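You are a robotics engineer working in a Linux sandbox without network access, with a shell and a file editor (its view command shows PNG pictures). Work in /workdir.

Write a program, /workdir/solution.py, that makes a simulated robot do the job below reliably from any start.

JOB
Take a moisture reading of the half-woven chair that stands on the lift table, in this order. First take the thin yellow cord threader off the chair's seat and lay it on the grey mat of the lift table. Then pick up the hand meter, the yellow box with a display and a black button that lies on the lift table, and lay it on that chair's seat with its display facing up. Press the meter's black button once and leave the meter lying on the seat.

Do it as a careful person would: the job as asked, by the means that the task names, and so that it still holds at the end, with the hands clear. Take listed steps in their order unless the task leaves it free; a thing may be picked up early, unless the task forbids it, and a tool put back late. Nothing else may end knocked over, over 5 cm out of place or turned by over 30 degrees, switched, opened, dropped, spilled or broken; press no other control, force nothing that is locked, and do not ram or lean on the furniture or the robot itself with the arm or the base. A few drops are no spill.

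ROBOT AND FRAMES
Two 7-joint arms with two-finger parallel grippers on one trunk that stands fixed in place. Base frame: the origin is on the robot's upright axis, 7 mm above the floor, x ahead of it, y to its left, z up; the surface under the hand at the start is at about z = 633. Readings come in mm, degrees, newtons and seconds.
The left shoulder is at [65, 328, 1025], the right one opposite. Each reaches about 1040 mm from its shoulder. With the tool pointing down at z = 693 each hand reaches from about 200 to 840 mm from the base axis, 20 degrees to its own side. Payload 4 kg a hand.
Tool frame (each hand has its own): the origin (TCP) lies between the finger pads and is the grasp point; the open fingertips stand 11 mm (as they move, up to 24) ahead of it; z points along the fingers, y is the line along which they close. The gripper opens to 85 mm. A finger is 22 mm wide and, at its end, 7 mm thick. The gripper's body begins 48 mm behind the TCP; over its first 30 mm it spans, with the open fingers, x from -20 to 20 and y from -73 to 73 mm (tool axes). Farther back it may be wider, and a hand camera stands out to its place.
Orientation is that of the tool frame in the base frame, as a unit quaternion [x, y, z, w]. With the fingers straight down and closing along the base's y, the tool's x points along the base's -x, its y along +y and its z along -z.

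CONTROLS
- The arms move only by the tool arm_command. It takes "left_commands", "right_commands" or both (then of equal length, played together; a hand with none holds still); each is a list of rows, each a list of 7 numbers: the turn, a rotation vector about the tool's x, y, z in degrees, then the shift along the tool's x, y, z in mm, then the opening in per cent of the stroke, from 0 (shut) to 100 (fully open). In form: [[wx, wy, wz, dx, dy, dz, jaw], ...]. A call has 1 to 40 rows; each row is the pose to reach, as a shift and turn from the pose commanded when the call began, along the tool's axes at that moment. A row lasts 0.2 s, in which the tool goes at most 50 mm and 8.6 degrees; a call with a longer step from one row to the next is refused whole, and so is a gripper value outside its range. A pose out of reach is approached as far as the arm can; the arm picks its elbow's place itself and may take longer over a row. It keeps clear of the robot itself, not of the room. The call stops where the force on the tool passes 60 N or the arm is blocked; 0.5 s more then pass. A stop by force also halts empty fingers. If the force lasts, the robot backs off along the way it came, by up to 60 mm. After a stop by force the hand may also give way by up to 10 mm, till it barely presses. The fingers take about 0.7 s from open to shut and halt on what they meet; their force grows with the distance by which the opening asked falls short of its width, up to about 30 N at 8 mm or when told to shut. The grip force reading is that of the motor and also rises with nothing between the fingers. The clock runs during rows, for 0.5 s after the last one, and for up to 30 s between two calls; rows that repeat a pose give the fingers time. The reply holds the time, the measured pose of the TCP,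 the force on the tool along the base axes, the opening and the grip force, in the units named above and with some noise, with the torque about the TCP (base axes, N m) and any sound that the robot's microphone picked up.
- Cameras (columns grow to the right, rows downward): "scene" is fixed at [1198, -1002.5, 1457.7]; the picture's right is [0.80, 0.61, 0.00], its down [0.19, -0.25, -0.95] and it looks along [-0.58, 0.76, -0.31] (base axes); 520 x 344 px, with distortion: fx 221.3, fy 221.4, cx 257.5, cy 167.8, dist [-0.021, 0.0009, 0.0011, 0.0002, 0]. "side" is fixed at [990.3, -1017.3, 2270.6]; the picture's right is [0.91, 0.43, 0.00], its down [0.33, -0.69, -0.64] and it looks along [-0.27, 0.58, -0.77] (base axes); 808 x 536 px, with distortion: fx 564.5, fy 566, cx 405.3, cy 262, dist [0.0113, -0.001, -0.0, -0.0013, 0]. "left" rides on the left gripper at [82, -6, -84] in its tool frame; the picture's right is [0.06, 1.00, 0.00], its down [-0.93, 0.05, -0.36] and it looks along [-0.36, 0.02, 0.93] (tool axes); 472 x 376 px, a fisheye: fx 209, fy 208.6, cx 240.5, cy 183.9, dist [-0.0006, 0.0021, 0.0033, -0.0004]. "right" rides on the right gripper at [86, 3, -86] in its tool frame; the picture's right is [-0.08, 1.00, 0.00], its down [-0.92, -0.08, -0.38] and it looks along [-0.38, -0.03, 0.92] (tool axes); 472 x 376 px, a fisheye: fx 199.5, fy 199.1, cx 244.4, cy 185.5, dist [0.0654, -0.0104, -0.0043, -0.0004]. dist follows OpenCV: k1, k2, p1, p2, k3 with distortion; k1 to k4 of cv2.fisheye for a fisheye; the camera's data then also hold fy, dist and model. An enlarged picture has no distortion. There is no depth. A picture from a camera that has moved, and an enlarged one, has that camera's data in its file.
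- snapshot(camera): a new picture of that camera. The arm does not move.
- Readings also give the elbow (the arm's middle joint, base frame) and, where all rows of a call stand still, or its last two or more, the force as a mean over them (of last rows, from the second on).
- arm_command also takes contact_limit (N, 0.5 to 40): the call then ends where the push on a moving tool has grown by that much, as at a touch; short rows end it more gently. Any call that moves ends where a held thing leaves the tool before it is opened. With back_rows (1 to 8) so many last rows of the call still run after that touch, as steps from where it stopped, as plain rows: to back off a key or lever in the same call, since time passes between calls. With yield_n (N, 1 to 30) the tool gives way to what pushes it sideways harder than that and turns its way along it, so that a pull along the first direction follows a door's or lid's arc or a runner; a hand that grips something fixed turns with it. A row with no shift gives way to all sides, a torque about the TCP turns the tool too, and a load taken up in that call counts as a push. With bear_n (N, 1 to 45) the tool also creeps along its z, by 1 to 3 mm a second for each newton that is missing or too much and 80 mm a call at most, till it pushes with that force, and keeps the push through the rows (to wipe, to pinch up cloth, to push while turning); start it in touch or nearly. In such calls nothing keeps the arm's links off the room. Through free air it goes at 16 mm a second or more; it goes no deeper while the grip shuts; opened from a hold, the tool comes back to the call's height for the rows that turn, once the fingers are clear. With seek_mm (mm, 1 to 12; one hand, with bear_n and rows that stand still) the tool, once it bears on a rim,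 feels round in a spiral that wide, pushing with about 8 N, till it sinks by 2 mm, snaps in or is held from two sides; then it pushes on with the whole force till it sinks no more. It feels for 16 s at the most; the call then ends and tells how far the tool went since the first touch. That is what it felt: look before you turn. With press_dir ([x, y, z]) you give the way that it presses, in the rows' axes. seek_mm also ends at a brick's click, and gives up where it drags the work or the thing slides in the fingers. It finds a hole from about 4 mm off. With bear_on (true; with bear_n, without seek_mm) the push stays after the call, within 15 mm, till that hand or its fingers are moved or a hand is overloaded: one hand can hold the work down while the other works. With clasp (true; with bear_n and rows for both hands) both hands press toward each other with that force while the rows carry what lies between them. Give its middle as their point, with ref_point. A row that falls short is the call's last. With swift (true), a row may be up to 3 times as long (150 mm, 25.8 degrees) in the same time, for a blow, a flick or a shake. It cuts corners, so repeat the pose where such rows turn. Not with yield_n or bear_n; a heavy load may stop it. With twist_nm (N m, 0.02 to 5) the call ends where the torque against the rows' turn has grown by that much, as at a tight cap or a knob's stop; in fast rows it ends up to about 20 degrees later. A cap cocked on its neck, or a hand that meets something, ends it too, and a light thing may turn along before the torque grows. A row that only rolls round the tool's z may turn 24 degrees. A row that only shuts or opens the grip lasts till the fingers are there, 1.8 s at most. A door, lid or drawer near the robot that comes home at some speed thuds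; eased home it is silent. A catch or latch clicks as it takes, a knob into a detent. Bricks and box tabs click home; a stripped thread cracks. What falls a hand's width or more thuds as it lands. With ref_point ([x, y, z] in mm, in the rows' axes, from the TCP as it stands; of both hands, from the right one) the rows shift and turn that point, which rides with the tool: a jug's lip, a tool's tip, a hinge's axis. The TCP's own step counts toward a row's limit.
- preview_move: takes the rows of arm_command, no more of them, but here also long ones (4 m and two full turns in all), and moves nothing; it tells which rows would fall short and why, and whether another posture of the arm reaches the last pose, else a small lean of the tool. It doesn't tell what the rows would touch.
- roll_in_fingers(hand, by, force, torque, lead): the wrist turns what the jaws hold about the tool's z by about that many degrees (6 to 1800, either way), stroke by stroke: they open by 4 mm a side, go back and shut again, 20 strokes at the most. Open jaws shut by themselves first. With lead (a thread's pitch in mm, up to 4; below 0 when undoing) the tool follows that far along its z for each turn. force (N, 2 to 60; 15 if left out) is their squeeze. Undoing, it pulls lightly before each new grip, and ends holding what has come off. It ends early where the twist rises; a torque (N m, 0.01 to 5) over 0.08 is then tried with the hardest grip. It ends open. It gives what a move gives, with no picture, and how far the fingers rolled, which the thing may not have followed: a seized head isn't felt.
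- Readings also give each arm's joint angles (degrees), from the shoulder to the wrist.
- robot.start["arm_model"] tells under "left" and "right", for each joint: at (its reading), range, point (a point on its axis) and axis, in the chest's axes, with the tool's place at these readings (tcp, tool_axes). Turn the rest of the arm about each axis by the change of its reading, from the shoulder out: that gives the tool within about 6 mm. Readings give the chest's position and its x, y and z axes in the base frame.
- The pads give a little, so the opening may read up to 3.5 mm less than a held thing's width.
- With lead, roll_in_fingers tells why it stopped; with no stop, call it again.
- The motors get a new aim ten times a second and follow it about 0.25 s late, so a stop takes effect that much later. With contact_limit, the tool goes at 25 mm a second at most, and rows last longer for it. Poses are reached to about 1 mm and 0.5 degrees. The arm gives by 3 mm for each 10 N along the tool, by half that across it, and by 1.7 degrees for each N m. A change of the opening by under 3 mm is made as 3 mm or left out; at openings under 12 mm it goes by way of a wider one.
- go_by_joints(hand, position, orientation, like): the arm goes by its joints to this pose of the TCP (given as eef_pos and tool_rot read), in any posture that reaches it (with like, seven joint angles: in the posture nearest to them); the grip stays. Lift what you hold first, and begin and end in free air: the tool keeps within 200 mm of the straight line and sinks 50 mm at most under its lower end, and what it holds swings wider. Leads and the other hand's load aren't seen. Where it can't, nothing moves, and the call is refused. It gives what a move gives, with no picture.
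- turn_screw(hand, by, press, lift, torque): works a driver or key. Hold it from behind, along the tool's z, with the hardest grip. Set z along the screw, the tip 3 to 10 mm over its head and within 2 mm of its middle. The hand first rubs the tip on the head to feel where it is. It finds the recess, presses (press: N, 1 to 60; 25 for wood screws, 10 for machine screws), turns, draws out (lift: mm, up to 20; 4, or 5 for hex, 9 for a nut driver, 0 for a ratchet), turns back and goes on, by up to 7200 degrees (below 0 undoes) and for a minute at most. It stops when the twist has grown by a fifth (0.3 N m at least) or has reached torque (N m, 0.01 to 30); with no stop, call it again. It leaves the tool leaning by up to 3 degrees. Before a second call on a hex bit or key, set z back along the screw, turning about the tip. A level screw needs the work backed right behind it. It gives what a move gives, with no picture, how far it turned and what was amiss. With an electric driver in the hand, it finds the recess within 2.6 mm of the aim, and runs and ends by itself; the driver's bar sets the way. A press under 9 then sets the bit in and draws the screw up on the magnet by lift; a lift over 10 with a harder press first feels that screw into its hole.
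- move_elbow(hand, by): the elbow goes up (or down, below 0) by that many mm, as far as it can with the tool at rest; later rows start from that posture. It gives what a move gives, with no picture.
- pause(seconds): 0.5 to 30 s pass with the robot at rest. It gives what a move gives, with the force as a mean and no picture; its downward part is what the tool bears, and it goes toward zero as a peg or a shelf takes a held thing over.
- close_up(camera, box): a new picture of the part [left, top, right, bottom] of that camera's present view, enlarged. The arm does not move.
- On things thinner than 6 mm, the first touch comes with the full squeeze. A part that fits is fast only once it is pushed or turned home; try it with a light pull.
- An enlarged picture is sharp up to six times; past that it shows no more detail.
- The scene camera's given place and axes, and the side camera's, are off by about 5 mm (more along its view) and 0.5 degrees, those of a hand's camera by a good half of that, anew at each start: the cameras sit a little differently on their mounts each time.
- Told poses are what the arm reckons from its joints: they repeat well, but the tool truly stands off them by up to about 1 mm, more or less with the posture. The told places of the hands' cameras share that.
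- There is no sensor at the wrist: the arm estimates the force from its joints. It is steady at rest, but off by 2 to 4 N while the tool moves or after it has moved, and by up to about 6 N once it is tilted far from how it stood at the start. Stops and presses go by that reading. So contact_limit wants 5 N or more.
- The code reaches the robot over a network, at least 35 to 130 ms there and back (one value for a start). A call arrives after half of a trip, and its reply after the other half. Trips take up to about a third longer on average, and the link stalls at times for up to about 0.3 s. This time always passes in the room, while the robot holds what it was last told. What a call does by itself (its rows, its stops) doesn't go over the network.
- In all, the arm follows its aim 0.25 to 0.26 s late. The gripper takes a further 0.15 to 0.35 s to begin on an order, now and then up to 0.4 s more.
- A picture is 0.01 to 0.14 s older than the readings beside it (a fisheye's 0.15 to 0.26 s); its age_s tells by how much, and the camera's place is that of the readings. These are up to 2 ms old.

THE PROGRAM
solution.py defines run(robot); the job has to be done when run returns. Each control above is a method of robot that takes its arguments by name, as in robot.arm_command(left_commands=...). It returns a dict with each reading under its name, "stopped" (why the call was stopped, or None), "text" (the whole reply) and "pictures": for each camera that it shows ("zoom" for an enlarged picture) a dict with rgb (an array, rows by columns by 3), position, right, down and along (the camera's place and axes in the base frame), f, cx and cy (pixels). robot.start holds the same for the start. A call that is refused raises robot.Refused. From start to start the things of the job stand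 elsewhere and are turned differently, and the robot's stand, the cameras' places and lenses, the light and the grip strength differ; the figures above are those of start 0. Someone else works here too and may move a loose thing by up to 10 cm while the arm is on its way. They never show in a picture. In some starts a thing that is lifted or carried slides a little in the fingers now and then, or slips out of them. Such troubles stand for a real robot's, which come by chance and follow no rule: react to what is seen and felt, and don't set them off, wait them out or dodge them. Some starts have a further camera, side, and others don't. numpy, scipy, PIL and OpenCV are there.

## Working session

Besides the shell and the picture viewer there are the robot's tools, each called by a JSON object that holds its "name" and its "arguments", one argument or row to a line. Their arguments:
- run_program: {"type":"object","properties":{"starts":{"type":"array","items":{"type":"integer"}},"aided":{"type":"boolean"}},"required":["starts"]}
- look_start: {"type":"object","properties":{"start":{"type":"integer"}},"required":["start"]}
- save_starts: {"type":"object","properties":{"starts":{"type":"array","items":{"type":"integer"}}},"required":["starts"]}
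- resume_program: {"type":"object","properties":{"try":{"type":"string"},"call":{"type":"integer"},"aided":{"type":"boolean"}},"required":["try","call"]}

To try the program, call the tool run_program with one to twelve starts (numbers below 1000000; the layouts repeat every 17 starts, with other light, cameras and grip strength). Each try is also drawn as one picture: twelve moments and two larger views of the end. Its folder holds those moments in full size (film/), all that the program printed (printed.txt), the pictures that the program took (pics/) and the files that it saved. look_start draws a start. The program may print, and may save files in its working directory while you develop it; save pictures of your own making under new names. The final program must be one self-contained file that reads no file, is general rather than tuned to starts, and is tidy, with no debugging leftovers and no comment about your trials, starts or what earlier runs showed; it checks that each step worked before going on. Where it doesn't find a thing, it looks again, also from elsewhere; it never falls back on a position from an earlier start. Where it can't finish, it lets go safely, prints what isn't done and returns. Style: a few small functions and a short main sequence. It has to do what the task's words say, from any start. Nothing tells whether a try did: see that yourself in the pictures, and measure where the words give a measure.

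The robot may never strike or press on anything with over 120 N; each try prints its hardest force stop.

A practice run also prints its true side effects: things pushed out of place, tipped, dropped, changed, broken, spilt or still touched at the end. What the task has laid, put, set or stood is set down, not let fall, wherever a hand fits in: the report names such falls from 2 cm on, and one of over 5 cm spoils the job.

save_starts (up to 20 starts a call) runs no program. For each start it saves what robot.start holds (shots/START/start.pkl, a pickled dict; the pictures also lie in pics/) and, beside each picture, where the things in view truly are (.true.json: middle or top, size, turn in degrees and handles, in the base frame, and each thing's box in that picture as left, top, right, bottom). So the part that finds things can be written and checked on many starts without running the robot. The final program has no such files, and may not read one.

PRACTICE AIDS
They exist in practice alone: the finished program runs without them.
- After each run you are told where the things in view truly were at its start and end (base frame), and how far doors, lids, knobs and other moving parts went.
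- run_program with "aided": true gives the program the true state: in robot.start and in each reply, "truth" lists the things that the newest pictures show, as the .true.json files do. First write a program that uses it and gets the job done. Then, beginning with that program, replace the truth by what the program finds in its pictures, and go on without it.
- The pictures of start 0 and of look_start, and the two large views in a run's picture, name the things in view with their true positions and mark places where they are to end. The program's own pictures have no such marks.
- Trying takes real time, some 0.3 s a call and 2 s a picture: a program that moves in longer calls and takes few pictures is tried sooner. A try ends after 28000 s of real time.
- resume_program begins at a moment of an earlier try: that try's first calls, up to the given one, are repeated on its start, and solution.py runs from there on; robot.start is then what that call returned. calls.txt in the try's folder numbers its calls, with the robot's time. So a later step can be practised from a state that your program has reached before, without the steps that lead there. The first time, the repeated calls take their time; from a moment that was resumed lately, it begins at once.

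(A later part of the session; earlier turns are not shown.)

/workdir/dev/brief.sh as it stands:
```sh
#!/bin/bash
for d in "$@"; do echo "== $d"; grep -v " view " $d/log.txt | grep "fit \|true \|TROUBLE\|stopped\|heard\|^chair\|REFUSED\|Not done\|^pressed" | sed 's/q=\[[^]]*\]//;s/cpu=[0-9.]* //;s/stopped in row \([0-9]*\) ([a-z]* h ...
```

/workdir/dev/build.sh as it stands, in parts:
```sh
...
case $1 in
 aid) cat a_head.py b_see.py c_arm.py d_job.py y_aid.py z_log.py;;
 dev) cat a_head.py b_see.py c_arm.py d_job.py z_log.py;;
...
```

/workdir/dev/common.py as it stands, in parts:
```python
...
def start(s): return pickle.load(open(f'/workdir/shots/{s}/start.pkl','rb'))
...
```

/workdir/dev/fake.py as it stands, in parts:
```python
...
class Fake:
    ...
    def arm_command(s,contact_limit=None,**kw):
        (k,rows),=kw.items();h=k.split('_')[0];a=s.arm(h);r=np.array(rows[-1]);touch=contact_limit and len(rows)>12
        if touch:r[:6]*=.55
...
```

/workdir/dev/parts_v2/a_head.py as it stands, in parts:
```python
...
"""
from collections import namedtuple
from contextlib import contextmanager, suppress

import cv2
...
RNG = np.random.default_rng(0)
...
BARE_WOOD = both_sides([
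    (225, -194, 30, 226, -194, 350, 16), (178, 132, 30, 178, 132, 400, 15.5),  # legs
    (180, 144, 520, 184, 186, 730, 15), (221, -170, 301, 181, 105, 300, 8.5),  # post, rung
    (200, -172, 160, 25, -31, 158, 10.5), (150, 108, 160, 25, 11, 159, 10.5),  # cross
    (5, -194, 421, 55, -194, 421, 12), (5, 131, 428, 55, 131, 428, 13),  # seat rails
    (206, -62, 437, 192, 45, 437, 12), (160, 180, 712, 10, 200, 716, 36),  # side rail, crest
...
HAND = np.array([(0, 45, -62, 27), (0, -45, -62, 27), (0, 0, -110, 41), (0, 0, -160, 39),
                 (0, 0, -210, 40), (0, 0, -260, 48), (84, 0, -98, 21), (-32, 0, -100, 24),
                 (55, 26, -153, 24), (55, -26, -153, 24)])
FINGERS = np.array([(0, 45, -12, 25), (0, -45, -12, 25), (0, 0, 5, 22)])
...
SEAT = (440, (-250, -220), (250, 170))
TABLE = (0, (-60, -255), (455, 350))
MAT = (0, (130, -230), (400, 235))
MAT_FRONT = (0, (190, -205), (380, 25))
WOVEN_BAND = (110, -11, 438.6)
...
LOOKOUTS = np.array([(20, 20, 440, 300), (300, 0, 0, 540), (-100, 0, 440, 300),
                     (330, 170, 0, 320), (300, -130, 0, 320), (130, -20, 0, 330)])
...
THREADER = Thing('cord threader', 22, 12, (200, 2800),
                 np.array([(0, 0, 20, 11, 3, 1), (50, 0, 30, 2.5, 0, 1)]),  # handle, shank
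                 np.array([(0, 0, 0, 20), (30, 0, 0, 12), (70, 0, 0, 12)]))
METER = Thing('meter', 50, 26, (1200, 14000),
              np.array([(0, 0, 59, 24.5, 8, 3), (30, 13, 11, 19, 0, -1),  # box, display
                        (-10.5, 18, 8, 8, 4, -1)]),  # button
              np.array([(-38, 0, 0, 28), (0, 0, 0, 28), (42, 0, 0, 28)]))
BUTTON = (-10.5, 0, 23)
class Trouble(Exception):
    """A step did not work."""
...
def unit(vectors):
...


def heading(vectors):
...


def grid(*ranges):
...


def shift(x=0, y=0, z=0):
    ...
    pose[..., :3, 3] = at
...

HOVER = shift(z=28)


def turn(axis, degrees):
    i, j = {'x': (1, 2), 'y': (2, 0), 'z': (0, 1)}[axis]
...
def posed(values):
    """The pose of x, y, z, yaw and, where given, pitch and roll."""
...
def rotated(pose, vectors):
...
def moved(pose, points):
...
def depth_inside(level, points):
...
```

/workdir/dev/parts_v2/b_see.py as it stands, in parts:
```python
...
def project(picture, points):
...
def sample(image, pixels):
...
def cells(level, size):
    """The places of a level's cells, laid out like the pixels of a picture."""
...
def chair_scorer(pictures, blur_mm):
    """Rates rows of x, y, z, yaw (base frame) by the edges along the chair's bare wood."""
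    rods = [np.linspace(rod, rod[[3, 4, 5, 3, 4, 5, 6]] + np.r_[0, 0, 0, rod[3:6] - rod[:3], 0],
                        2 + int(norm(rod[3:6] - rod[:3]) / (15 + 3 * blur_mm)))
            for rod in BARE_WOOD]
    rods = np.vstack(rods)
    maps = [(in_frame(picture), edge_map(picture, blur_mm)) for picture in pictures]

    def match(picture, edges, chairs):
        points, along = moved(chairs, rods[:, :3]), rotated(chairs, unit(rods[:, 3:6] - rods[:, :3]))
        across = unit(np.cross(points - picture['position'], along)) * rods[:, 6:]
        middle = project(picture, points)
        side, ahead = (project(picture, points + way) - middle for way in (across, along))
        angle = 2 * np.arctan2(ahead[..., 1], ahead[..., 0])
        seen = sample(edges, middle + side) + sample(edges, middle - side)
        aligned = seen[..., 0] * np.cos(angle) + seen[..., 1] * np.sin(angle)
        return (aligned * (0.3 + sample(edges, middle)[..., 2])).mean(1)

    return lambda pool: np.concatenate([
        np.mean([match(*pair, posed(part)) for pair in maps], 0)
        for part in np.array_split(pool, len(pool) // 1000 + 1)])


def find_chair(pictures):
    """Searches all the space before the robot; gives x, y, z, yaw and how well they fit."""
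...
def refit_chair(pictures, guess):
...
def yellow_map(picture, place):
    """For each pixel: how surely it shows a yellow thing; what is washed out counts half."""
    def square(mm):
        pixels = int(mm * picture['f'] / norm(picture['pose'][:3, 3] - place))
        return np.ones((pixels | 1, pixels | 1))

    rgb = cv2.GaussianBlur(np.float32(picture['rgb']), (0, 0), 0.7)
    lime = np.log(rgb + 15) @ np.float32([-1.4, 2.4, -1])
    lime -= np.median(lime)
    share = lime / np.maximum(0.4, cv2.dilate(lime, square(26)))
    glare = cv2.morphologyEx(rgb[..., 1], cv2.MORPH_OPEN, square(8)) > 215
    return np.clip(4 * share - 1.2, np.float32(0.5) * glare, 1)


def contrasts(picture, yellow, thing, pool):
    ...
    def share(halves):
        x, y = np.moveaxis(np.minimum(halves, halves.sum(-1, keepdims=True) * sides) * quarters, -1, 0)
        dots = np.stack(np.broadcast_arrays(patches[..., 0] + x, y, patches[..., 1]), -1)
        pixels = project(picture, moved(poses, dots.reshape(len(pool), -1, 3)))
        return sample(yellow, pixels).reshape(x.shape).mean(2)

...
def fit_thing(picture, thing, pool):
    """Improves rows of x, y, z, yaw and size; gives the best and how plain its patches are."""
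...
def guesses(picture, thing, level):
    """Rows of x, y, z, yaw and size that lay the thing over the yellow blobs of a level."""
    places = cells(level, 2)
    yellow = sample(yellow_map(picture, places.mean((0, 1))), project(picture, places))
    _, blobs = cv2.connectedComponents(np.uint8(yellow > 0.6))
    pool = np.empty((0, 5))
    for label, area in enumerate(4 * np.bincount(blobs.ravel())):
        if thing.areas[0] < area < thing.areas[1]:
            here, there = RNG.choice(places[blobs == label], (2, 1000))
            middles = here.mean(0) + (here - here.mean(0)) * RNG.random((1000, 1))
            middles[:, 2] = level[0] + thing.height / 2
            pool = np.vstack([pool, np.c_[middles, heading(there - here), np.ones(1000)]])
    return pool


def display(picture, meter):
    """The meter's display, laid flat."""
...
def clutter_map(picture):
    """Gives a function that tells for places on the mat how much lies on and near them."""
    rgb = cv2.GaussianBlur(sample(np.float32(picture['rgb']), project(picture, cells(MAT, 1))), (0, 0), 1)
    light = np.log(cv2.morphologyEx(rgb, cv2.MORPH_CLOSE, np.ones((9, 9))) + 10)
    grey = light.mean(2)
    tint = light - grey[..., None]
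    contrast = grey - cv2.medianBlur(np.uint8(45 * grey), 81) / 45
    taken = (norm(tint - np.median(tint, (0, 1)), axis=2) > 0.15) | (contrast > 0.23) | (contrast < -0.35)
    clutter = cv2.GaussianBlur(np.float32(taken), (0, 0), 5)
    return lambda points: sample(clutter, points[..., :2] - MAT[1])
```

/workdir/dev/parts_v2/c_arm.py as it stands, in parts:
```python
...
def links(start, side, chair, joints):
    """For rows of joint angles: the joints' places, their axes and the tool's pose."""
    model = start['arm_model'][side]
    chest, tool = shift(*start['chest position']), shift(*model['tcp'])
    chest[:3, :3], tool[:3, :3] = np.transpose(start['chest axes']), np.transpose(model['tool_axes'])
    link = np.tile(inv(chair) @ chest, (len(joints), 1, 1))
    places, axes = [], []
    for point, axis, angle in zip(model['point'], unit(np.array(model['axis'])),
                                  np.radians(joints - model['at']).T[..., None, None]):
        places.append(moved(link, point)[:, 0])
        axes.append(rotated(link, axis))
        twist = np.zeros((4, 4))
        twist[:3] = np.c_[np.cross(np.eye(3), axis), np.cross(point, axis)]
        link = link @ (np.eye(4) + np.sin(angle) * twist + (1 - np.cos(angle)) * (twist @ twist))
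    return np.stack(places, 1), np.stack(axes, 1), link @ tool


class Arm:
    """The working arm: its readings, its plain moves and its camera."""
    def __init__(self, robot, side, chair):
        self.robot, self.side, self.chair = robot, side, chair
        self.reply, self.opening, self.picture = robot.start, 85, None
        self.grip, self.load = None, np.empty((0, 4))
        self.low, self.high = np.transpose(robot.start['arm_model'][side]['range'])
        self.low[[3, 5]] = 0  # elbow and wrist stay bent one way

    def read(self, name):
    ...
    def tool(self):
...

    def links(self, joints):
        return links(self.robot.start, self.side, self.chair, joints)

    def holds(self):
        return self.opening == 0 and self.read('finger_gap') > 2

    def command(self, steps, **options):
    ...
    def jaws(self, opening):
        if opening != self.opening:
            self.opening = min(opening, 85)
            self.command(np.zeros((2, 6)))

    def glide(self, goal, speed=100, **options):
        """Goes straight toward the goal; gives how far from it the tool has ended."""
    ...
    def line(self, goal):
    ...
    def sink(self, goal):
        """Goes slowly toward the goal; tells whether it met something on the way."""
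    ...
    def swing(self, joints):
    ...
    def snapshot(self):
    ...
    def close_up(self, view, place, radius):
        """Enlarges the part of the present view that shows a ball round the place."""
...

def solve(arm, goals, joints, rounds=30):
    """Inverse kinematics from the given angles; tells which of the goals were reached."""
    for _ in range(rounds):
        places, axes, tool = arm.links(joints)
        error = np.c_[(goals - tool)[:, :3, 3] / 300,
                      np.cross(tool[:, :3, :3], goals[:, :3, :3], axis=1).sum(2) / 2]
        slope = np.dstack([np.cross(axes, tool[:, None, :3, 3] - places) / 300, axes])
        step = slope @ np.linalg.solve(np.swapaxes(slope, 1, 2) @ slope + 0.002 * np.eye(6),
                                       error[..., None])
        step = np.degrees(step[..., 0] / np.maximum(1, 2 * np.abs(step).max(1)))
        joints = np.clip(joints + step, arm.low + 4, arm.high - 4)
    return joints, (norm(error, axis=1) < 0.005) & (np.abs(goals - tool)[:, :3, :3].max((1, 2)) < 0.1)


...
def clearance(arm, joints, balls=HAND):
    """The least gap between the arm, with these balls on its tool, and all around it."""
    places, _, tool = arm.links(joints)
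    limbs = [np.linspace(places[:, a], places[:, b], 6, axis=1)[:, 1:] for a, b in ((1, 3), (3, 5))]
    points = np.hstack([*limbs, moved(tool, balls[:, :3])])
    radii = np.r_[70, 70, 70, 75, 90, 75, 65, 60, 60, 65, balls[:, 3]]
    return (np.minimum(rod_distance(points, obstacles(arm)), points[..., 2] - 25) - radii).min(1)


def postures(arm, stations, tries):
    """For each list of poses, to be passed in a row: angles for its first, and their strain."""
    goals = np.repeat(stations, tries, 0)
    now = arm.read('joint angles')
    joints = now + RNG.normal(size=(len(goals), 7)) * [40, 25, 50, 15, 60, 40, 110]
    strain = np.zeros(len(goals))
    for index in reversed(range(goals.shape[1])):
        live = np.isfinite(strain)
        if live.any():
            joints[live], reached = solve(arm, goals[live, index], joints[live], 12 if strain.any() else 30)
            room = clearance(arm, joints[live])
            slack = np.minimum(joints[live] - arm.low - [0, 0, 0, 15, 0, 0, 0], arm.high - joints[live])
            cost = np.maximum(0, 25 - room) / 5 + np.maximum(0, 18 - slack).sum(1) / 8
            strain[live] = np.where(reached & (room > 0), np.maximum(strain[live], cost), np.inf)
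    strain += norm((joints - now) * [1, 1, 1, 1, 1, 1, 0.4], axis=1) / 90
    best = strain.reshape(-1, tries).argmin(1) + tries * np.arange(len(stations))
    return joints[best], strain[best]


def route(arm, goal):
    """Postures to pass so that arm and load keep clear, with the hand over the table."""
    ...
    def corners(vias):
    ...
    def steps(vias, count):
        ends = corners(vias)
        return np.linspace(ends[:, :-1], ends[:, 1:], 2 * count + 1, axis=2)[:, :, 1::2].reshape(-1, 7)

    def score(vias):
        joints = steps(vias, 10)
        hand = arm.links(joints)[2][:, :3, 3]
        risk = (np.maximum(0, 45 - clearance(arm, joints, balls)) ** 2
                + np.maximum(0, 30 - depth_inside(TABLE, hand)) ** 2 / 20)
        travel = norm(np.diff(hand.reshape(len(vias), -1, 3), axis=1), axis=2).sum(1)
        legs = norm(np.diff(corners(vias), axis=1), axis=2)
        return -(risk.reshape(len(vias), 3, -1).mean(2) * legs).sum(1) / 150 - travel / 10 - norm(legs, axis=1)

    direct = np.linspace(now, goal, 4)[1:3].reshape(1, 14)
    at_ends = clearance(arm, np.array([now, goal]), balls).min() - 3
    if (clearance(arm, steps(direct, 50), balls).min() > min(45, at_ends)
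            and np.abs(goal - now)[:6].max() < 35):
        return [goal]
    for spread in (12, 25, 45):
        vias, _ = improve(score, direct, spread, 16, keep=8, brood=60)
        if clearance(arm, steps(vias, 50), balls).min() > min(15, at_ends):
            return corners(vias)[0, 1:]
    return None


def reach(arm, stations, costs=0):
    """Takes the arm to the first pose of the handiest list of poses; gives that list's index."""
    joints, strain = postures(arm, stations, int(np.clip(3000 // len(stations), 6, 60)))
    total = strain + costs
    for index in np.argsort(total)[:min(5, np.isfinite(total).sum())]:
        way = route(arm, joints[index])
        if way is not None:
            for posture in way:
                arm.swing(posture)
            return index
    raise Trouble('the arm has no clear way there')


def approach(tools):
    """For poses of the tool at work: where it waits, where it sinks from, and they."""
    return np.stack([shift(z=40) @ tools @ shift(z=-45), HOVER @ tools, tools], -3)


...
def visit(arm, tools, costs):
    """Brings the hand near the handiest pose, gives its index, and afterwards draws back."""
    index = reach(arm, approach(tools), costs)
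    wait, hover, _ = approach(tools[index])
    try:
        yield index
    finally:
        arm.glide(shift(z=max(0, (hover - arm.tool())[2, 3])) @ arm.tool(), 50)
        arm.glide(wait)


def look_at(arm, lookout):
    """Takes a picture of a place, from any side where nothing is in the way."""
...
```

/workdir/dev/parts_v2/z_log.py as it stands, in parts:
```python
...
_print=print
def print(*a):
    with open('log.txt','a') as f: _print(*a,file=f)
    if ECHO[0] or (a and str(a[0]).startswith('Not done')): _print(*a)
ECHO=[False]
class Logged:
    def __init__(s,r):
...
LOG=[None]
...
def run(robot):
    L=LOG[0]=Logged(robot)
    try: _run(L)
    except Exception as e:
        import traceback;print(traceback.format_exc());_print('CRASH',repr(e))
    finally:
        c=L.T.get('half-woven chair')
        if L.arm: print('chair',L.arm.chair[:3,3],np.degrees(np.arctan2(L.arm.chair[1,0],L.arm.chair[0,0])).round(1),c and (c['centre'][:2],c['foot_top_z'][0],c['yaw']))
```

```bash
cd /workdir/dev/parts && python3 - <<'E'
import re
def sub(path, old, new, count=1):
    s=open(path).read()
    assert old in s, (path, old)
    open(path,'w').write(s.replace(old,new,count))

# ---- a_head
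sub('a_head.py', "from collections import namedtuple\nfrom contextlib import contextmanager, suppress\n", "from collections import namedtuple\nfrom contextlib import contextmanager, suppress\n")
sub('a_head.py', "\n\nHOVER = shift(z=28)\n", """

def above(poses, height=28):
    return shift(z=height) @ poses
""")

# ---- b_see
sub('b_see.py', """    rods = [np.linspace(rod, rod[[3, 4, 5, 3, 4, 5, 6]] + np.r_[0, 0, 0, rod[3:6] - rod[:3], 0],
                        2 + int(norm(rod[3:6] - rod[:3]) / (15 + 3 * blur_mm)))
            for rod in BARE_WOOD]
    rods = np.vstack(rods)
""", """    spans = BARE_WOOD[:, 3:6] - BARE_WOOD[:, :3]
    counts = 2 + np.int32(norm(spans, axis=1) / (15 + 3 * blur_mm))
    dots = np.vstack([np.linspace(rod[:3], rod[3:6], n) for rod, n in zip(BARE_WOOD, counts)])
    ways, radii = np.repeat(unit(spans), counts, 0), np.repeat(BARE_WOOD[:, 6:], counts, 0)
""")
sub('b_see.py', """        points, along = moved(chairs, rods[:, :3]), rotated(chairs, unit(rods[:, 3:6] - rods[:, :3]))
        across = unit(np.cross(points - picture['position'], along)) * rods[:, 6:]
""", """        points, along = moved(chairs, dots), rotated(chairs, ways)
        across = unit(np.cross(points - picture['position'], along)) * radii
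""")
sub('b_see.py', '''how surely it shows a yellow thing; what is washed out counts half."""''', '''how surely it shows a yellow thing; what is washed out may be one."""''')
sub('b_see.py', """square(8)) > 215
    return np.clip(4 * share - 1.2, np.float32(0.5) * glare, 1)""", """square(8))
    glare = broad > max(175, 0.9 * rgb[..., 1].max())
    return np.clip(4 * share - 1.2, np.float32(0.7) * glare, 1)""")
sub('b_see.py', "    glare = cv2.morphologyEx(", "    broad = cv2.morphologyEx(")
sub('b_see.py', "np.uint8(yellow > 0.6)", "np.uint8(yellow > 0.71)")
sub('b_see.py', """        x, y = np.moveaxis(np.minimum(halves, halves.sum(-1, keepdims=True) * sides) * quarters, -1, 0)
""", """        on_rims = np.minimum(halves, halves.sum(-1, keepdims=True) * sides) * quarters
        x, y = np.moveaxis(on_rims, -1, 0)
""")
sub('b_see.py', """    rgb = cv2.GaussianBlur(sample(np.float32(picture['rgb']), project(picture, cells(MAT, 1))), (0, 0), 1)
    light = np.log(cv2.morphologyEx(rgb, cv2.MORPH_CLOSE, np.ones((9, 9))) + 10)
""", """    rgb = sample(np.float32(picture['rgb']), project(picture, cells(MAT, 1)))
    rgb = cv2.morphologyEx(cv2.GaussianBlur(rgb, (0, 0), 1), cv2.MORPH_CLOSE, np.ones((9, 9)))
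    light = np.log(rgb + 10)
""")
sub('b_see.py', """    taken = (norm(tint - np.median(tint, (0, 1)), axis=2) > 0.15) | (contrast > 0.23) | (contrast < -0.35)
""", """    coloured = norm(tint - np.median(tint, (0, 1)), axis=2) > 0.15
    taken = coloured | (contrast > 0.23) | (contrast < -0.35)
""")

# ---- c_arm
sub('c_arm.py', """    chest[:3, :3], tool[:3, :3] = np.transpose(start['chest axes']), np.transpose(model['tool_axes'])
""", """    chest[:3, :3] = np.transpose(start['chest axes'])
    tool[:3, :3] = np.transpose(model['tool_axes'])
""")
sub('c_arm.py', "self.grip, self.load = None, np.empty((0, 4))", "self.load, self.grip = None, None  # the thing taken, and the tool's pose in its frame")
sub('c_arm.py', "return self.opening == 0 and self.read('finger_gap') > 2", """return self.load is not None and self.read('finger_gap') > 2

    def heard_click(self):
        return 'click' in self.reply['text']""")
sub('c_arm.py', """            self.opening = min(opening, 85)
""", """            self.opening, self.load = min(opening, 85), None
""")
sub('c_arm.py', """    return joints, (norm(error, axis=1) < 0.005) & (np.abs(goals - tool)[:, :3, :3].max((1, 2)) < 0.1)
""", """    aligned = np.abs(goals - tool)[:, :3, :3].max((1, 2)) < 0.1
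    return joints, aligned & (norm(error, axis=1) < 0.005)
""")
sub('c_arm.py', """    limbs = [np.linspace(places[:, a], places[:, b], 6, axis=1)[:, 1:] for a, b in ((1, 3), (3, 5))]
""", """    limbs = [np.linspace(places[:, k], places[:, k + 2], 6, axis=1)[:, 1:] for k in (1, 3)]
""")
sub('c_arm.py', """            joints[live], reached = solve(arm, goals[live, index], joints[live], 12 if strain.any() else 30)
            room = clearance(arm, joints[live])
            slack = np.minimum(joints[live] - arm.low - [0, 0, 0, 15, 0, 0, 0], arm.high - joints[live])
""", """            rounds = 12 if strain.any() else 30
            angles, reached = solve(arm, goals[live, index], joints[live], rounds)
            joints[live], room = angles, clearance(arm, angles)
            slack = np.minimum(angles - arm.low - [0, 0, 0, 15, 0, 0, 0], arm.high - angles)
""")
sub('c_arm.py', "def solve(arm, goals, joints, rounds=30):", "def solve(arm, goals, joints, rounds):")
sub('c_arm.py', """    now = arm.read('joint angles')
    balls = np.vstack([HAND, FINGERS] + [arm.load] * bool(arm.holds()))
""", """    now, balls = arm.read('joint angles'), np.vstack([HAND, FINGERS])
    if arm.holds():
        load = arm.load.balls
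        balls = np.vstack([balls, np.c_[moved(inv(arm.grip), load[:, :3]), load[:, 3]]])
""")
sub('c_arm.py', """        return np.linspace(ends[:, :-1], ends[:, 1:], 2 * count + 1, axis=2)[:, :, 1::2].reshape(-1, 7)
""", """        between = np.linspace(ends[:, :-1], ends[:, 1:], 2 * count + 1, axis=2)
        return between[:, :, 1::2].reshape(-1, 7)
""")
sub('c_arm.py', """        return -(risk.reshape(len(vias), 3, -1).mean(2) * legs).sum(1) / 150 - travel / 10 - norm(legs, axis=1)
""", """        risk = (risk.reshape(len(vias), 3, -1).mean(2) * legs).sum(1)
        return -risk / 150 - travel / 10 - norm(legs, axis=1)
""")
sub('c_arm.py', """            return corners(vias)[0, 1:]
    return None
""", """            return list(corners(vias)[0, 1:])
    return []


def travel(arm, goal):
    \"\"\"Takes the arm to a posture; tells whether there was a way.\"\"\"
    way = route(arm, goal)
    for posture in way:
        arm.swing(posture)
    return bool(way)
""")
sub('c_arm.py', """        way = route(arm, joints[index])
        if way is not None:
            for posture in way:
                arm.swing(posture)
            return index
""", """        if travel(arm, joints[index]):
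            return index
""")
sub('c_arm.py', "        travel = norm(np.diff(hand", "        length = norm(np.diff(hand")
sub('c_arm.py', "- travel / 10", "- length / 10")
sub('c_arm.py', "np.stack([shift(z=40) @ tools @ shift(z=-45), HOVER @ tools, tools], -3)", "np.stack([above(tools, 40) @ shift(z=-45), above(tools), tools], -3)")
sub('c_arm.py', """        arm.glide(shift(z=max(0, (hover - arm.tool())[2, 3])) @ arm.tool(), 50)
""", """        if arm.height_over(hover) < -3:
            arm.glide(above(arm.tool(), -arm.height_over(hover)), 50)
""")
sub('c_arm.py', """    def links(self, joints):
""", """    def height_over(self, pose):
        return (self.tool() - pose)[2, 3]

    def links(self, joints):
""")
E
cat > d_job.py <<'E'


# ---------------------------------------------------------------- looking

def inspect(arm, thing, guess, view):
    """Fits the thing in an enlarged picture; gives its pose and whether it plainly is there."""
    picture = arm.close_up(view, moved(guess, thing.balls[1, :3])[0], 85)
    row = np.r_[guess[:3, 3], heading(guess[:3, 0]), 1]
    row, plain = fit_thing(picture, thing, RNG.normal(row, [5, 5, 0, 7, 0.03], (400, 5)))
    return posed(row[:4]), plain[0] > 0.48 and plain[-1] > 0.45


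def confirm(arm, thing, guess):
    pose, there = inspect(arm, thing, guess, arm.snapshot())
    if not there or norm(moved(pose - guess, thing.balls[:, :3]), axis=1).max() > 18:
        raise Trouble(f'the {thing.name} is no longer where it was')
    return pose


def views(arm):
    """The hand camera's present view, then those from the lookouts, the nearest level first."""
    yield arm.snapshot()
    for lookout in sorted(LOOKOUTS, key=lambda lookout: abs(lookout[2] - arm.tool()[2, 3])):
        with suppress(Trouble):
            yield look_at(arm, lookout)


def search(arm, thing):
    arm.jaws(thing.width + 28)
    for view in views(arm):
        for level in (SEAT, TABLE):
            pool = guesses(view, thing, level)
            if len(pool):
                guess = posed(fit_thing(view, thing, pool)[0][:4])
                pose, there = inspect(arm, thing, guess, view)
                if there:
                    return pose
    raise Trouble(f'the {thing.name} is not to be seen')


def locate(arm, thing, expected):
    pose, there = inspect(arm, thing, expected, arm.snapshot())
    return pose if there else search(arm, thing)


def survey_mat(arm):
    return clutter_map(arm.close_up(look_at(arm, LOOKOUTS[1]), (280, 0, 0), 240))


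def glance(robot, rise):
    """New pictures of all cameras, taken with both hands raised for a moment."""
    rows = np.linspace((0, 0, 0, 0, 0, 0, 100), (0, 0, 0, 0, 0, -rise, 100), 8)
    robot.arm_command(left_commands=rows.tolist(), right_commands=rows.tolist())
    pictures = [robot.snapshot(camera=name)['pictures'][name] for name in robot.start['pictures']]
    rows[:, 5] *= -1
    robot.arm_command(left_commands=rows.tolist(), right_commands=rows.tolist())
    return pictures


# ---------------------------------------------------------------- handling

def grip_poses(yaw, pitch, tips):
    """Tool poses in a thing's frame, with the fingertips' lowest edge at the height given."""
    angle = np.radians(pitch)
    lowest = 11 * np.abs(np.sin(angle)) + 5 * np.cos(angle)
    return shift(z=tips + lowest) @ turn('z', yaw) @ turn('y', 180 + pitch) @ shift(z=-18)


def prods(place):
    """Tool poses that put the edge of the shut fingertips on a place, and their costs."""
    yaw, pitch = grid(range(0, 360, 15), (10, 20, 30)).T
    return shift(*place) @ turn('z', yaw) @ turn('y', 180 + pitch) @ shift(11, 0, -24), pitch / 20


def straddle(arm, thing, tool):
    """Lowers the open fingers round the thing, as far as what it lies on allows."""
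    if arm.sink(tool):
        if arm.height_over(tool) > 16:
            raise Trouble(f'the fingers met something beside the {thing.name}')
        arm.line(above(arm.tool(), 1))
        arm.jaws(0)  # squares the thing up, so that narrower jaws get farther down
        arm.jaws(arm.read('finger_gap') + 8)
        arm.sink(above(arm.tool(), -10))


def pick(arm, thing, pose, grips, costs):
    """Takes the thing with the handiest grip, looking at it again up to the last moment."""
    if pose[2, 3] < SEAT[0] / 2:
        fingertips = grid((-8, 0, 8), np.multiply((-1, 1), arm.opening / 2 + 6), [18])
        costs = costs + 10 * survey_mat(arm)(moved(pose @ grips, fingertips)).mean(1)
    with visit(arm, pose @ grips, costs) as index:
        pose = confirm(arm, thing, pose)
        arm.line(above(pose @ grips[index]))
        pose = confirm(arm, thing, pose)
        straddle(arm, thing, pose @ grips[index])
        arm.jaws(0)
        arm.load, arm.grip = thing, inv(pose) @ arm.tool()
        arm.glide(above(arm.tool()), 50)
        if arm.reply['stopped'] or arm.read('finger_gap') < thing.width / 2:
            arm.jaws(thing.width + 28)
    if not arm.holds():
        raise Trouble(f'the {thing.name} has not stayed in the fingers')
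    squaring = turn('z', 0.7 * (heading(arm.grip[:3, 1]) % 180 - 90))
    held, _ = inspect(arm, thing, arm.tool() @ inv(arm.grip) @ squaring, arm.snapshot())
    arm.grip = inv(held) @ arm.tool()


def lay(arm, places, costs):
    """Sets what the hand holds down on the handiest place; gives where it is then seen."""
    thing = arm.load
    flat = turn('x', -np.degrees(np.arctan(arm.grip[2, 1] / arm.grip[1, 1])))
    tools = places @ flat @ arm.grip
    with visit(arm, tools, costs) as index:
        if not arm.holds():
            raise Trouble(f'the {thing.name} has slipped out of the fingers')
        arm.line(above(tools[index]))
        touched = arm.sink(above(tools[index], -15))
        if arm.holds() and arm.height_over(tools[index]) > 6:  # it may stand on one end only
            touched = arm.sink(above(tools[index], -15))
        if not touched:
            raise Trouble(f'the hand felt no support under the {thing.name}')
        arm.jaws(thing.width + 20)
    return locate(arm, thing, places[index])


def push(arm, tool):
    """Presses down on the button ever harder, till it clicks or the fingers get past it."""
    arm.jaws(0)
    arm.line(above(tool))
    arm.sink(above(tool, 4))
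    for force in (14, 22, 32, 42):
        if arm.heard_click() or arm.height_over(tool) < -10:
            break
        arm.command(np.zeros((6, 6)), bear_n=force, press_dir=(-tool[2, :3]).tolist())
    return arm.heard_click()


def mat_places(arm, thing):
    """For each heading, the places on the mat that leave the thing most room, and their costs."""
    clutter = survey_mat(arm)
    x, y, _ = cells(MAT_FRONT, 5).reshape(-1, 3).T
    places = shift(x, y, thing.height / 2)[:, None] @ turn('z', np.arange(0, 360, 10))
    body, room = thing.patches[0, 2:4], thing.width / 2 + 11
    outline = np.vstack([grid((-1, 0, 1), (-1, 1), [0]) * [*body, 0],
                         grid((-5, 10), (-room, room), [0]), grid(range(0, 86, 4), [0], [0])])
    margin = depth_inside(MAT_FRONT, moved(places, thing.balls[:2, :3])).min(-1)
    costs = 3 * np.array([clutter(moved(row, outline)).sum(1) for row in places])
    costs += np.maximum(0, 15 - margin) / 3
    best = np.argsort(costs, 0)[:30:3], np.arange(36)
    return places[best].reshape(-1, 4, 4), costs[best].ravel()


def seat_places():
    """Places for the meter across the cords of the seat's woven band, and their costs."""
    end, askew = grid((0, 180), range(-20, 21, 10)).T
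    return above(shift(*WOVEN_BAND), METER.height / 2) @ turn('z', end + askew), np.abs(askew) / 20


def take_threader(arm):
    pose = search(arm, THREADER)
    end, pitch, askew, lean = grid((0, 180), range(-10, 51, 10), range(-30, 31, 15), (0, 12, 17)).T
    facing = turn('z', heading(pose[:3, 0]))
    grips = inv(facing) @ turn('x', lean) @ facing @ shift(-3) @ grip_poses(end + askew, pitch, -10)
    slope = 11 if pose[2, 3] > SEAT[0] else 0
    costs = (askew / 20) ** 2 + ((lean - slope) / 7) ** 2 + (pitch / 25) ** 2
    pick(arm, THREADER, pose, grips, costs)


def take_meter(arm):
    """Takes the meter beside its button, with a grip that also serves for laying it down."""
    pose = search(arm, METER)
    end, pitch, along = grid((0, 180), range(-30, 41, 10), (-36, 15, 30)).T
    grips = shift(along) @ grip_poses(end, pitch, -8)
    places, costs = seat_places()
    strain = postures(arm, approach((places @ grips[:, None]).reshape(-1, 4, 4)), 8)[1]
    costs = (strain.reshape(len(grips), -1) + costs).min(1)
    pick(arm, METER, pose, grips, costs + (pitch / 35) ** 2 + np.abs(along) / 8)


# ---------------------------------------------------------------- the job

def take_bearings(robot):
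    """Finds the chair and picks the arm nearer to the work."""
    pictures = list(robot.start['pictures'].values())
    for rise, enough in ((0, 0.42), (60, 0.38), (120, 0.33)):
        pictures += glance(robot, rise) if rise else []
        row, fit = find_chair(pictures)
        if fit > enough:
            chair = posed(row)
            return Arm(robot, 'left' if moved(chair, (200, 50, 0))[0, 1] > 0 else 'right', chair)
    raise Trouble('the chair is not to be seen')


def measure_chair(arm):
    """Places the chair more exactly: by closer looks, and its height by a touch."""
    pictures = [arm.robot.start['pictures'][arm.side],
                look_at(arm, LOOKOUTS[1]), look_at(arm, LOOKOUTS[0])]
    arm.chair = posed(refit_chair(pictures, np.r_[arm.chair[:3, 3], heading(arm.chair[:3, 0])]))
    arm.jaws(0)
    tools, costs = prods(WOVEN_BAND)
    with visit(arm, tools, costs) as index:
        arm.line(above(tools[index]))
        if not arm.sink(above(tools[index], -20)):
            raise Trouble('the seat is not where it was seen')
        arm.chair = above(arm.chair, arm.height_over(tools[index]))


def lay_threader_on_mat(arm):
    if not arm.holds():
        take_threader(arm)
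    place = lay(arm, *mat_places(arm, THREADER))[:3, 3]
    if place[2] > SEAT[0] or depth_inside(MAT_FRONT, place) < 0:
        raise Trouble('the cord threader has not come to lie on the mat')


def check_on_seat(meter):
    if norm(meter[:3, 3] - WOVEN_BAND) > 35:
        raise Trouble('the meter does not lie on the woven part of the seat')
    return meter


def lay_meter_on_seat(arm):
    if not arm.holds():
        take_meter(arm)
    check_on_seat(lay(arm, *seat_places()))


def press_button(arm):
    """Presses once; a click or a changed display tells that the meter has taken the press."""
    meter = check_on_seat(search(arm, METER))
    with visit(arm, *prods(moved(meter, BUTTON)[0])) as index:
        meter = confirm(arm, METER, meter)
        before = display(arm.picture, meter)[8:-8, 8:-8]
        if push(arm, prods(moved(meter, BUTTON)[0])[0][index]):
            return
    meter = search(arm, METER)
    if cv2.matchTemplate(display(arm.picture, meter), before, cv2.TM_CCOEFF_NORMED).max() > 0.96:
        raise Trouble('the meter has not taken the press')


def leave_meter_on_seat(arm):
    if norm(search(arm, METER)[:3, 3] - WOVEN_BAND) > 35:
        lay_meter_on_seat(arm)


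def withdraw_hand(arm):
    """Sets down what the hand may still hold, and takes the arm back to where it began."""
    if arm.holds():
        lay(arm, *mat_places(arm, arm.load))
    if not travel(arm, np.array(arm.robot.start[f'{arm.side}_joint angles'])):
        raise Trouble('the arm has no clear way back')


def persist(step, arm):
    """Tries a step up to six times; tells whether it is done."""
    for _ in range(6):
        try:
            step(arm)
            return True
        except (Trouble, arm.robot.Refused) as trouble:
            print(f'{step.__name__}: {trouble}')
    return False


def run(robot):
    try:
        arm = take_bearings(robot)
    except Trouble as trouble:
        print(f'Not done: the whole job, as {trouble}')
        return
    steps = [measure_chair, lay_threader_on_mat, lay_meter_on_seat, press_button,
             leave_meter_on_seat]
    while steps and persist(steps[0], arm):
        steps.pop(0)
    if not persist(withdraw_hand, arm):
        steps.append(withdraw_hand)
    if steps:
        print('Not done:', ', '.join(step.__name__.replace('_', ' ') for step in steps))
E
cd .. && sed -i 's/TROUBLE\\|/^[a-z]*_[a-z_]*: \\|/' brief.sh && cat brief.sh && ./build.sh final /workdir/tmp/fin.py && awk 'length>100' /workdir/tmp/fin.py; python3 -m pyflakes /workdir/tmp/fin.py 2>&1 | head; grep -n HOVER /workdir/tmp/fin.py; cat fake.py | head -80
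```

```text
#!/bin/bash
for d in "$@"; do echo "== $d"; grep -v " view " $d/log.txt | grep "fit \|true \|^[a-z]*_[a-z_]*: \|stopped\|heard\|^chair\|REFUSED\|Not done\|^pressed" | sed 's/q=\[[^]]*\]//;s/cpu=[0-9.]* //;s/stopped in row \([0-9]*\) ([a-z]* hand): the force on the tool changed.*/touch/;s/  */ /g;s/cord threader/thr/;s/ zoom//' | cut -c1-${W:-170}; done
python3.13: No module named pyflakes
# kinematic stand-in for the robot, to try the planner without the simulator
import sys,importlib.util,time
import common as cm, numpy as np
from scipy.spatial.transform import Rotation
def load(path='/workdir/solution.py'):
    sp=importlib.util.spec_from_file_location('sol',path);m=importlib.util.module_from_spec(sp);sp.loader.exec_module(m);return m
class Fake:
    class Refused(Exception):pass
    def __init__(s,n,S):
        s.S=S;s.start=cm.start(n);s.start['truth']=list(cm.truth(n).values());s.st={k:v for k,v in s.start.items()};s.st['text']='';s.a=None
    def arm(s,h):
        a=object.__new__(s.S.Arm);s.S._init(a,s,h,np.eye(4));a.reply=s.st;return a
    def setq(s,h,q):
        T=s.arm(h).links(q[None])[2][0];s.st=dict(s.st);s.st.update({h+'_joint angles':q,h+'_eef_pos':T[:3,3],h+'_tool_rot':Rotation.from_matrix(T[:3,:3]).as_quat(),'stopped':None})
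    def go_by_joints(s,hand,position,orientation,like):
        d=np.abs(np.array(like)-s.st[hand+'_joint angles']).max();s.setq(hand,np.array(like));s.st['clock']=round(s.st['clock']+d/20+.8,1);return s.st
    def arm_command(s,contact_limit=None,**kw):
        (k,rows),=kw.items();h=k.split('_')[0];a=s.arm(h);r=np.array(rows[-1]);touch=contact_limit and len(rows)>12
        if touch:r[:6]*=.55
        D=s.S.shift(*r[3:6]);D[:3,:3]=Rotation.from_rotvec(r[:3],degrees=True).as_matrix()
        q,ok=s.S.solve(a,(a.tool()@D)[None],a.read('joint angles')[None]);s.setq(h,q[0])
        s.st[h+'_finger_gap']=r[6]*.85 or (22 if s.st[h+'_finger_gap']<50 else 50);s.st['stopped']='force' if touch else None;s.st['clock']=round(s.st['clock']+len(rows)*.2+.5,1);return s.st
    def snapshot(s,camera): return {'pictures':{camera:s.start['pictures'][camera]}}
    def close_up(s,camera,box): return {'pictures':{'zoom':s.start['pictures'][camera]}}
if __name__=='__main__':
    import os;os.chdir('/tmp');S=load();S.ECHO[0]=True;S.run(Fake(int(sys.argv[1]),S))
```

```bash
cd /workdir/dev/parts && python3 - <<'E'
def sub(path, old, new, count=1):
    s=open(path).read()
    assert old in s, (path, old)
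    open(path,'w').write(s.replace(old,new,count))
s=open('d_job.py').read()
a=s.index('def check_on_seat'); b=s.index('def withdraw_hand')
s=s[:a]+'''def on_seat(pose):
    return pose[2, 3] > SEAT[0] and depth_inside(SEAT, pose[:3, 3]) > 55


def lay_meter_on_seat(arm):
    if not arm.holds():
        take_meter(arm)
    meter = lay(arm, *seat_places())
    if not on_seat(meter):
        raise Trouble('the meter has not come to lie on the seat')
    return meter


def keep_meter_on_seat(arm):
    """Gives the meter's pose; lays it back first if it has left the seat."""
    if not arm.holds():
        meter = search(arm, METER)
        if on_seat(meter):
            return meter
    return lay_meter_on_seat(arm)


def press_button(arm):
    """Presses once; a click or a changed display tells that the meter has taken the press."""
    meter = keep_meter_on_seat(arm)
    with visit(arm, *prods(moved(meter, BUTTON)[0])) as index:
        meter = confirm(arm, METER, meter)
        before = display(arm.picture, meter)[8:-8, 8:-8]
        if push(arm, prods(moved(meter, BUTTON)[0])[0][index]):
            return
    meter = search(arm, METER)
    if cv2.matchTemplate(display(arm.picture, meter), before, cv2.TM_CCOEFF_NORMED).max() > 0.96:
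        raise Trouble('the meter has not taken the press')


'''+s[b:]
s=s.replace('''    steps = [measure_chair, lay_threader_on_mat, lay_meter_on_seat, press_button,
             leave_meter_on_seat]''','''    steps = [measure_chair, lay_threader_on_mat, lay_meter_on_seat, press_button,
             keep_meter_on_seat]''')
open('d_job.py','w').write(s)
sub('b_see.py',"np.ones(1000)]])\n    return pool\n","np.ones(1000)]])\n    return RNG.permutation(pool)[:8000]\n")
sub('z_log.py',"if ECHO[0] or (a and str(a[0]).startswith('Not done')): _print(*a)","if ECHO[0] or (a and str(a[0]).startswith(('Not done','lay_','measure_','press_','keep_','withdraw_'))): _print(*a)")
sub('z_log.py',"    L=LOG[0]=Logged(robot)\n","    L=LOG[0]=Logged(robot)\n    if NOSIDE: L.start=dict(L.start,pictures={k:v for k,v in L.start['pictures'].items() if k!='side'})\n")
sub('z_log.py',"ECHO=[False]\n","ECHO=[False];NOSIDE=True\n")
E
cd .. && ./build.sh dev && python3 -c "import fake; fake.load()"
```

```text
(no output)
```

{"name": "run_program", "arguments": {
  "starts": [6,15,34,3,7,26],
  "aided": true
}}

```text
start 6: the program ran to its end; ended at 161 s after 111 calls; force stops 0; side effects: none; picture: runs/012_start6/film.png
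truly, at the start (base frame, mm): cord threader middle [802.0, -305.0, 1084.0], turned -127.0 degrees; lift table mat top [605.0, -196.0, 635.0], turned -141.0 degrees; moisture meter middle [445.0, -546.0, 648.0], turned 125.0 degrees; half-woven chair middle [670.0, -257.0, 1031.0], turned -138.0 degrees; moisture meter read button middle [459.0, -537.0, 667.0], slid to -0.0 (shut 0.0, open 4.0); dark tie cord middle [356.0, -403.0, 790.0]
truly, at the end (base frame, mm): cord threader middle [453.0, -394.0, 643.0], turned -59.0 degrees; lift table mat top [605.0, -196.0, 635.0], turned -141.0 degrees; moisture meter middle [578.0, -327.0, 1087.0], turned 132.0 degrees; half-woven chair middle [670.0, -257.0, 1031.0], turned -138.0 degrees; moisture meter read button middle [591.0, -315.0, 1106.0], slid to -0.0 (shut 0.0, open 4.0); dark tie cord middle [356.0, -403.0, 790.0]
truly, parts that move: moisture meter read button slides from 0 (shut) to 4 (open) mm: -0 at the start, -0 to 4 on the way, -0 at the end; blue pliers handle turns from 0 (shut) to 110 (open) degrees: 62 at the start, 62 to 62 on the way, 62 at the end; air stapler trigger slides from 0 (shut) to 6 (open) mm: -0 at the start, -0 to -0 on the way, -0 at the end; lift table platform slides from -200 (shut) to 120 (open) mm: -0 at the start, -0 to -0 on the way, -0 at the end; lift table outer arms turns from -30 (shut) to 25 (open) degrees: -0 at the start, -0 to -0 on the way, -0 at the end; lift table inner arms turns from -60 (shut) to 50 (open) degrees: -0 at the start, -0 to -0 on the way, -0 at the end; lift table pump pedal turns from 0 (shut) to 30 (open) degrees: -0 at the start, -0 to -0 on the way, -0 at the end

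start 15: the program ran to its end; ended at 173 s after 129 calls; force stops 0; side effects: none; picture: runs/012_start15/film.png
truly, at the start (base frame, mm): cord threader middle [810.0, -346.0, 1080.0], turned -125.0 degrees; lift table mat top [609.0, -244.0, 632.0], turned -139.0 degrees; moisture meter middle [457.0, -602.0, 645.0], turned 130.0 degrees; half-woven chair middle [677.0, -303.0, 1027.0], turned -136.0 degrees; moisture meter read button middle [470.0, -591.0, 663.0], slid to -0.0 (shut 0.0, open 4.0); dark tie cord middle [368.0, -460.0, 786.0]
truly, at the end (base frame, mm): cord threader middle [466.0, -457.0, 639.0], turned -59.0 degrees; lift table mat top [609.0, -244.0, 632.0], turned -139.0 degrees; moisture meter middle [582.0, -376.0, 1084.0], turned 133.0 degrees; half-woven chair middle [677.0, -303.0, 1027.0], turned -136.0 degrees; moisture meter read button middle [595.0, -364.0, 1102.0], slid to -0.0 (shut 0.0, open 4.0); dark tie cord middle [368.0, -460.0, 786.0]
truly, parts that move: moisture meter read button slides from 0 (shut) to 4 (open) mm: -0 at the start, -0 to 4 on the way, -0 at the end; blue pliers handle turns from 0 (shut) to 110 (open) degrees: 62 at the start, 62 to 62 on the way, 62 at the end; air stapler trigger slides from 0 (shut) to 6 (open) mm: -0 at the start, -0 to -0 on the way, -0 at the end; lift table platform slides from -200 (shut) to 120 (open) mm: -0 at the start, -0 to -0 on the way, -0 at the end; lift table outer arms turns from -30 (shut) to 25 (open) degrees: -0 at the start, -0 to -0 on the way, -0 at the end; lift table release valve turns from 0 (shut) to 90 (open) degrees: 0 at the start, 0 to 0 on the way, 0 at the end; lift table pump pedal turns from 0 (shut) to 30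 (open) degrees: -0 at the start, -0 to -0 on the way, -0 at the end
lay_meter_on_seat: the meter has not stayed in the fingers

start 34: the program ran to its end; ended at 151 s after 102 calls; force stops 0; side effects: none; picture: runs/012_start34/film.png
truly, at the start (base frame, mm): cord threader middle [846.0, -173.0, 1082.0], turned -119.0 degrees; lift table mat top [636.0, -94.0, 633.0], turned -133.0 degrees; moisture meter middle [580.0, -511.0, 646.0], turned 156.0 degrees; half-woven chair middle [709.0, -145.0, 1028.0], turned -130.0 degrees; moisture meter read button middle [587.0, -495.0, 664.0], slid to -0.0 (shut 0.0, open 4.0); dark tie cord middle [419.0, -334.0, 787.0]
truly, at the end (base frame, mm): cord threader middle [518.0, -307.0, 641.0], turned -53.0 degrees; lift table mat top [636.0, -94.0, 633.0], turned -133.0 degrees; moisture meter middle [626.0, -226.0, 1085.0], turned 140.0 degrees; half-woven chair middle [709.0, -145.0, 1028.0], turned -130.0 degrees; moisture meter read button middle [637.0, -213.0, 1103.0], slid to -0.0 (shut 0.0, open 4.0); dark tie cord middle [419.0, -334.0, 787.0]
truly, parts that move: moisture meter read button slides from 0 (shut) to 4 (open) mm: -0 at the start, -0 to 4 on the way, -0 at the end; floor lamp head turns from -70 (shut) to 50 (open) degrees: 0 at the start, 0 to 0 on the way, 0 at the end; blue pliers handle turns from 0 (shut) to 110 (open) degrees: 62 at the start, 62 to 62 on the way, 62 at the end; air stapler trigger slides from 0 (shut) to 6 (open) mm: -0 at the start, -0 to -0 on the way, -0 at the end; lift table platform slides from -200 (shut) to 120 (open) mm: -0 at the start, -0 to -0 on the way, -0 at the end; lift table outer arms turns from -30 (shut) to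 25 (open) degrees: -0 at the start, -0 to -0 on the way, -0 at the end; lift table inner arms turns from -60 (shut) to 50 (open) degrees: -0 at the start, -0 to -0 on the way, -0 at the end; lift table pump pedal turns from 0 (shut) to 30 (open) degrees: -0 at the start, -0 to -0 on the way, -0 at the end
lay_threader_on_mat: the arm has no clear way there

start 3: the program ran to its end; ended at 155 s after 100 calls; force stops 0; side effects: none; picture: runs/012_start3/film.png
truly, at the start (base frame, mm): cord threader middle [879.0, 434.0, 1097.0], turned -161.0 degrees; lift table mat top [778.0, 635.0, 649.0], turned -175.0 degrees; moisture meter middle [452.0, 398.0, 662.0], turned 10.0 degrees; half-woven chair middle [797.0, 548.0, 1044.0], turned -173.0 degrees; moisture meter read button middle [455.0, 381.0, 680.0], slid to -0.0 (shut 0.0, open 4.0); dark tie cord middle [455.0, 605.0, 803.0]
truly, at the end (base frame, mm): cord threader middle [541.0, 548.0, 656.0], turned -96.0 degrees; lift table mat top [778.0, 635.0, 649.0], turned -175.0 degrees; moisture meter middle [684.0, 543.0, 1101.0], turned 96.0 degrees; half-woven chair middle [797.0, 548.0, 1044.0], turned -173.0 degrees; moisture meter read button middle [700.0, 545.0, 1119.0], slid to -0.0 (shut 0.0, open 4.0); dark tie cord middle [455.0, 605.0, 803.0]
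truly, parts that move: moisture meter read button slides from 0 (shut) to 4 (open) mm: -0 at the start, -0 to 4 on the way, -0 at the end; blue pliers handle turns from 0 (shut) to 110 (open) degrees: 62 at the start, 62 to 62 on the way, 62 at the end; air stapler trigger slides from 0 (shut) to 6 (open) mm: -0 at the start, -0 to -0 on the way, -0 at the end; lift table platform slides from -200 (shut) to 120 (open) mm: -0 at the start, -0 to -0 on the way, -0 at the end; lift table outer arms turns from -30 (shut) to 25 (open) degrees: -0 at the start, -0 to -0 on the way, -0 at the end; lift table inner arms turns from -60 (shut) to 50 (open) degrees: -0 at the start, -0 to -0 on the way, -0 at the end; lift table pump pedal turns from 0 (shut) to 30 (open) degrees: -0 at the start, -0 to -0 on the way, -0 at the end

start 7: the program ran to its end; ended at 147 s after 100 calls; force stops 0; side effects: none; picture: runs/012_start7/film.png
truly, at the start (base frame, mm): cord threader middle [775.0, -288.0, 1080.0], turned -125.0 degrees; lift table mat top [575.0, -185.0, 632.0], turned -139.0 degrees; moisture meter middle [460.0, -559.0, 645.0], turned 52.0 degrees; half-woven chair middle [642.0, -244.0, 1027.0], turned -137.0 degrees; moisture meter read button middle [474.0, -569.0, 663.0], slid to -0.0 (shut 0.0, open 4.0); dark tie cord middle [332.0, -399.0, 786.0]
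truly, at the end (base frame, mm): cord threader middle [436.0, -387.0, 639.0], turned -60.0 degrees; lift table mat top [575.0, -185.0, 632.0], turned -139.0 degrees; moisture meter middle [556.0, -304.0, 1084.0], turned -49.0 degrees; half-woven chair middle [642.0, -244.0, 1027.0], turned -137.0 degrees; moisture meter read button middle [543.0, -315.0, 1102.0], slid to -0.0 (shut 0.0, open 4.0); dark tie cord middle [332.0, -399.0, 786.0]
truly, parts that move: moisture meter read button slides from 0 (shut) to 4 (open) mm: -0 at the start, -0 to 4 on the way, -0 at the end; blue pliers handle turns from 0 (shut) to 110 (open) degrees: 62 at the start, 62 to 62 on the way, 62 at the end; air stapler trigger slides from 0 (shut) to 6 (open) mm: -0 at the start, -0 to -0 on the way, -0 at the end; lift table platform slides from -200 (shut) to 120 (open) mm: -0 at the start, -0 to -0 on the way, -0 at the end; lift table outer arms turns from -30 (shut) to 25 (open) degrees: -0 at the start, -0 to -0 on the way, -0 at the end; lift table inner arms turns from -60 (shut) to 50 (open) degrees: -0 at the start, -0 to -0 on the way, -0 at the end; lift table pump pedal turns from 0 (shut) to 30 (open) degrees: -0 at the start, -0 to -0 on the way, -0 at the end

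start 26: the program ran to its end; ended at 143 s after 99 calls; force stops 0; side effects: none; picture: runs/012_start26/film.png
truly, at the start (base frame, mm): cord threader middle [813.0, -231.0, 1090.0], turned -120.0 degrees; lift table mat top [605.0, -147.0, 642.0], turned -134.0 degrees; moisture meter middle [526.0, -545.0, 655.0], turned 37.0 degrees; half-woven chair middle [677.0, -200.0, 1037.0], turned -131.0 degrees; moisture meter read button middle [536.0, -559.0, 674.0], slid to -0.0 (shut 0.0, open 4.0); dark tie cord middle [382.0, -383.0, 796.0]
truly, at the end (base frame, mm): cord threader middle [475.0, -362.0, 649.0], turned -52.0 degrees; lift table mat top [605.0, -147.0, 642.0], turned -134.0 degrees; moisture meter middle [604.0, -267.0, 1094.0], turned -41.0 degrees; half-woven chair middle [677.0, -200.0, 1037.0], turned -131.0 degrees; moisture meter read button middle [592.0, -280.0, 1113.0], slid to -0.0 (shut 0.0, open 4.0); dark tie cord middle [382.0, -383.0, 796.0]
truly, parts that move: moisture meter read button slides from 0 (shut) to 4 (open) mm: -0 at the start, -0 to 4 on the way, -0 at the end; blue pliers handle turns from 0 (shut) to 110 (open) degrees: 62 at the start, 62 to 62 on the way, 62 at the end; air stapler trigger slides from 0 (shut) to 6 (open) mm: -0 at the start, -0 to -0 on the way, -0 at the end; lift table platform slides from -200 (shut) to 120 (open) mm: -0 at the start, -0 to -0 on the way, -0 at the end; lift table outer arms turns from -30 (shut) to 25 (open) degrees: -0 at the start, -0 to -0 on the way, -0 at the end; lift table release valve turns from 0 (shut) to 90 (open) degrees: 0 at the start, 0 to 0 on the way, 0 at the end; lift table pump pedal turns from 0 (shut) to 30 (open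) degrees: -0 at the start, -0 to -0 on the way, -0 at the end
```

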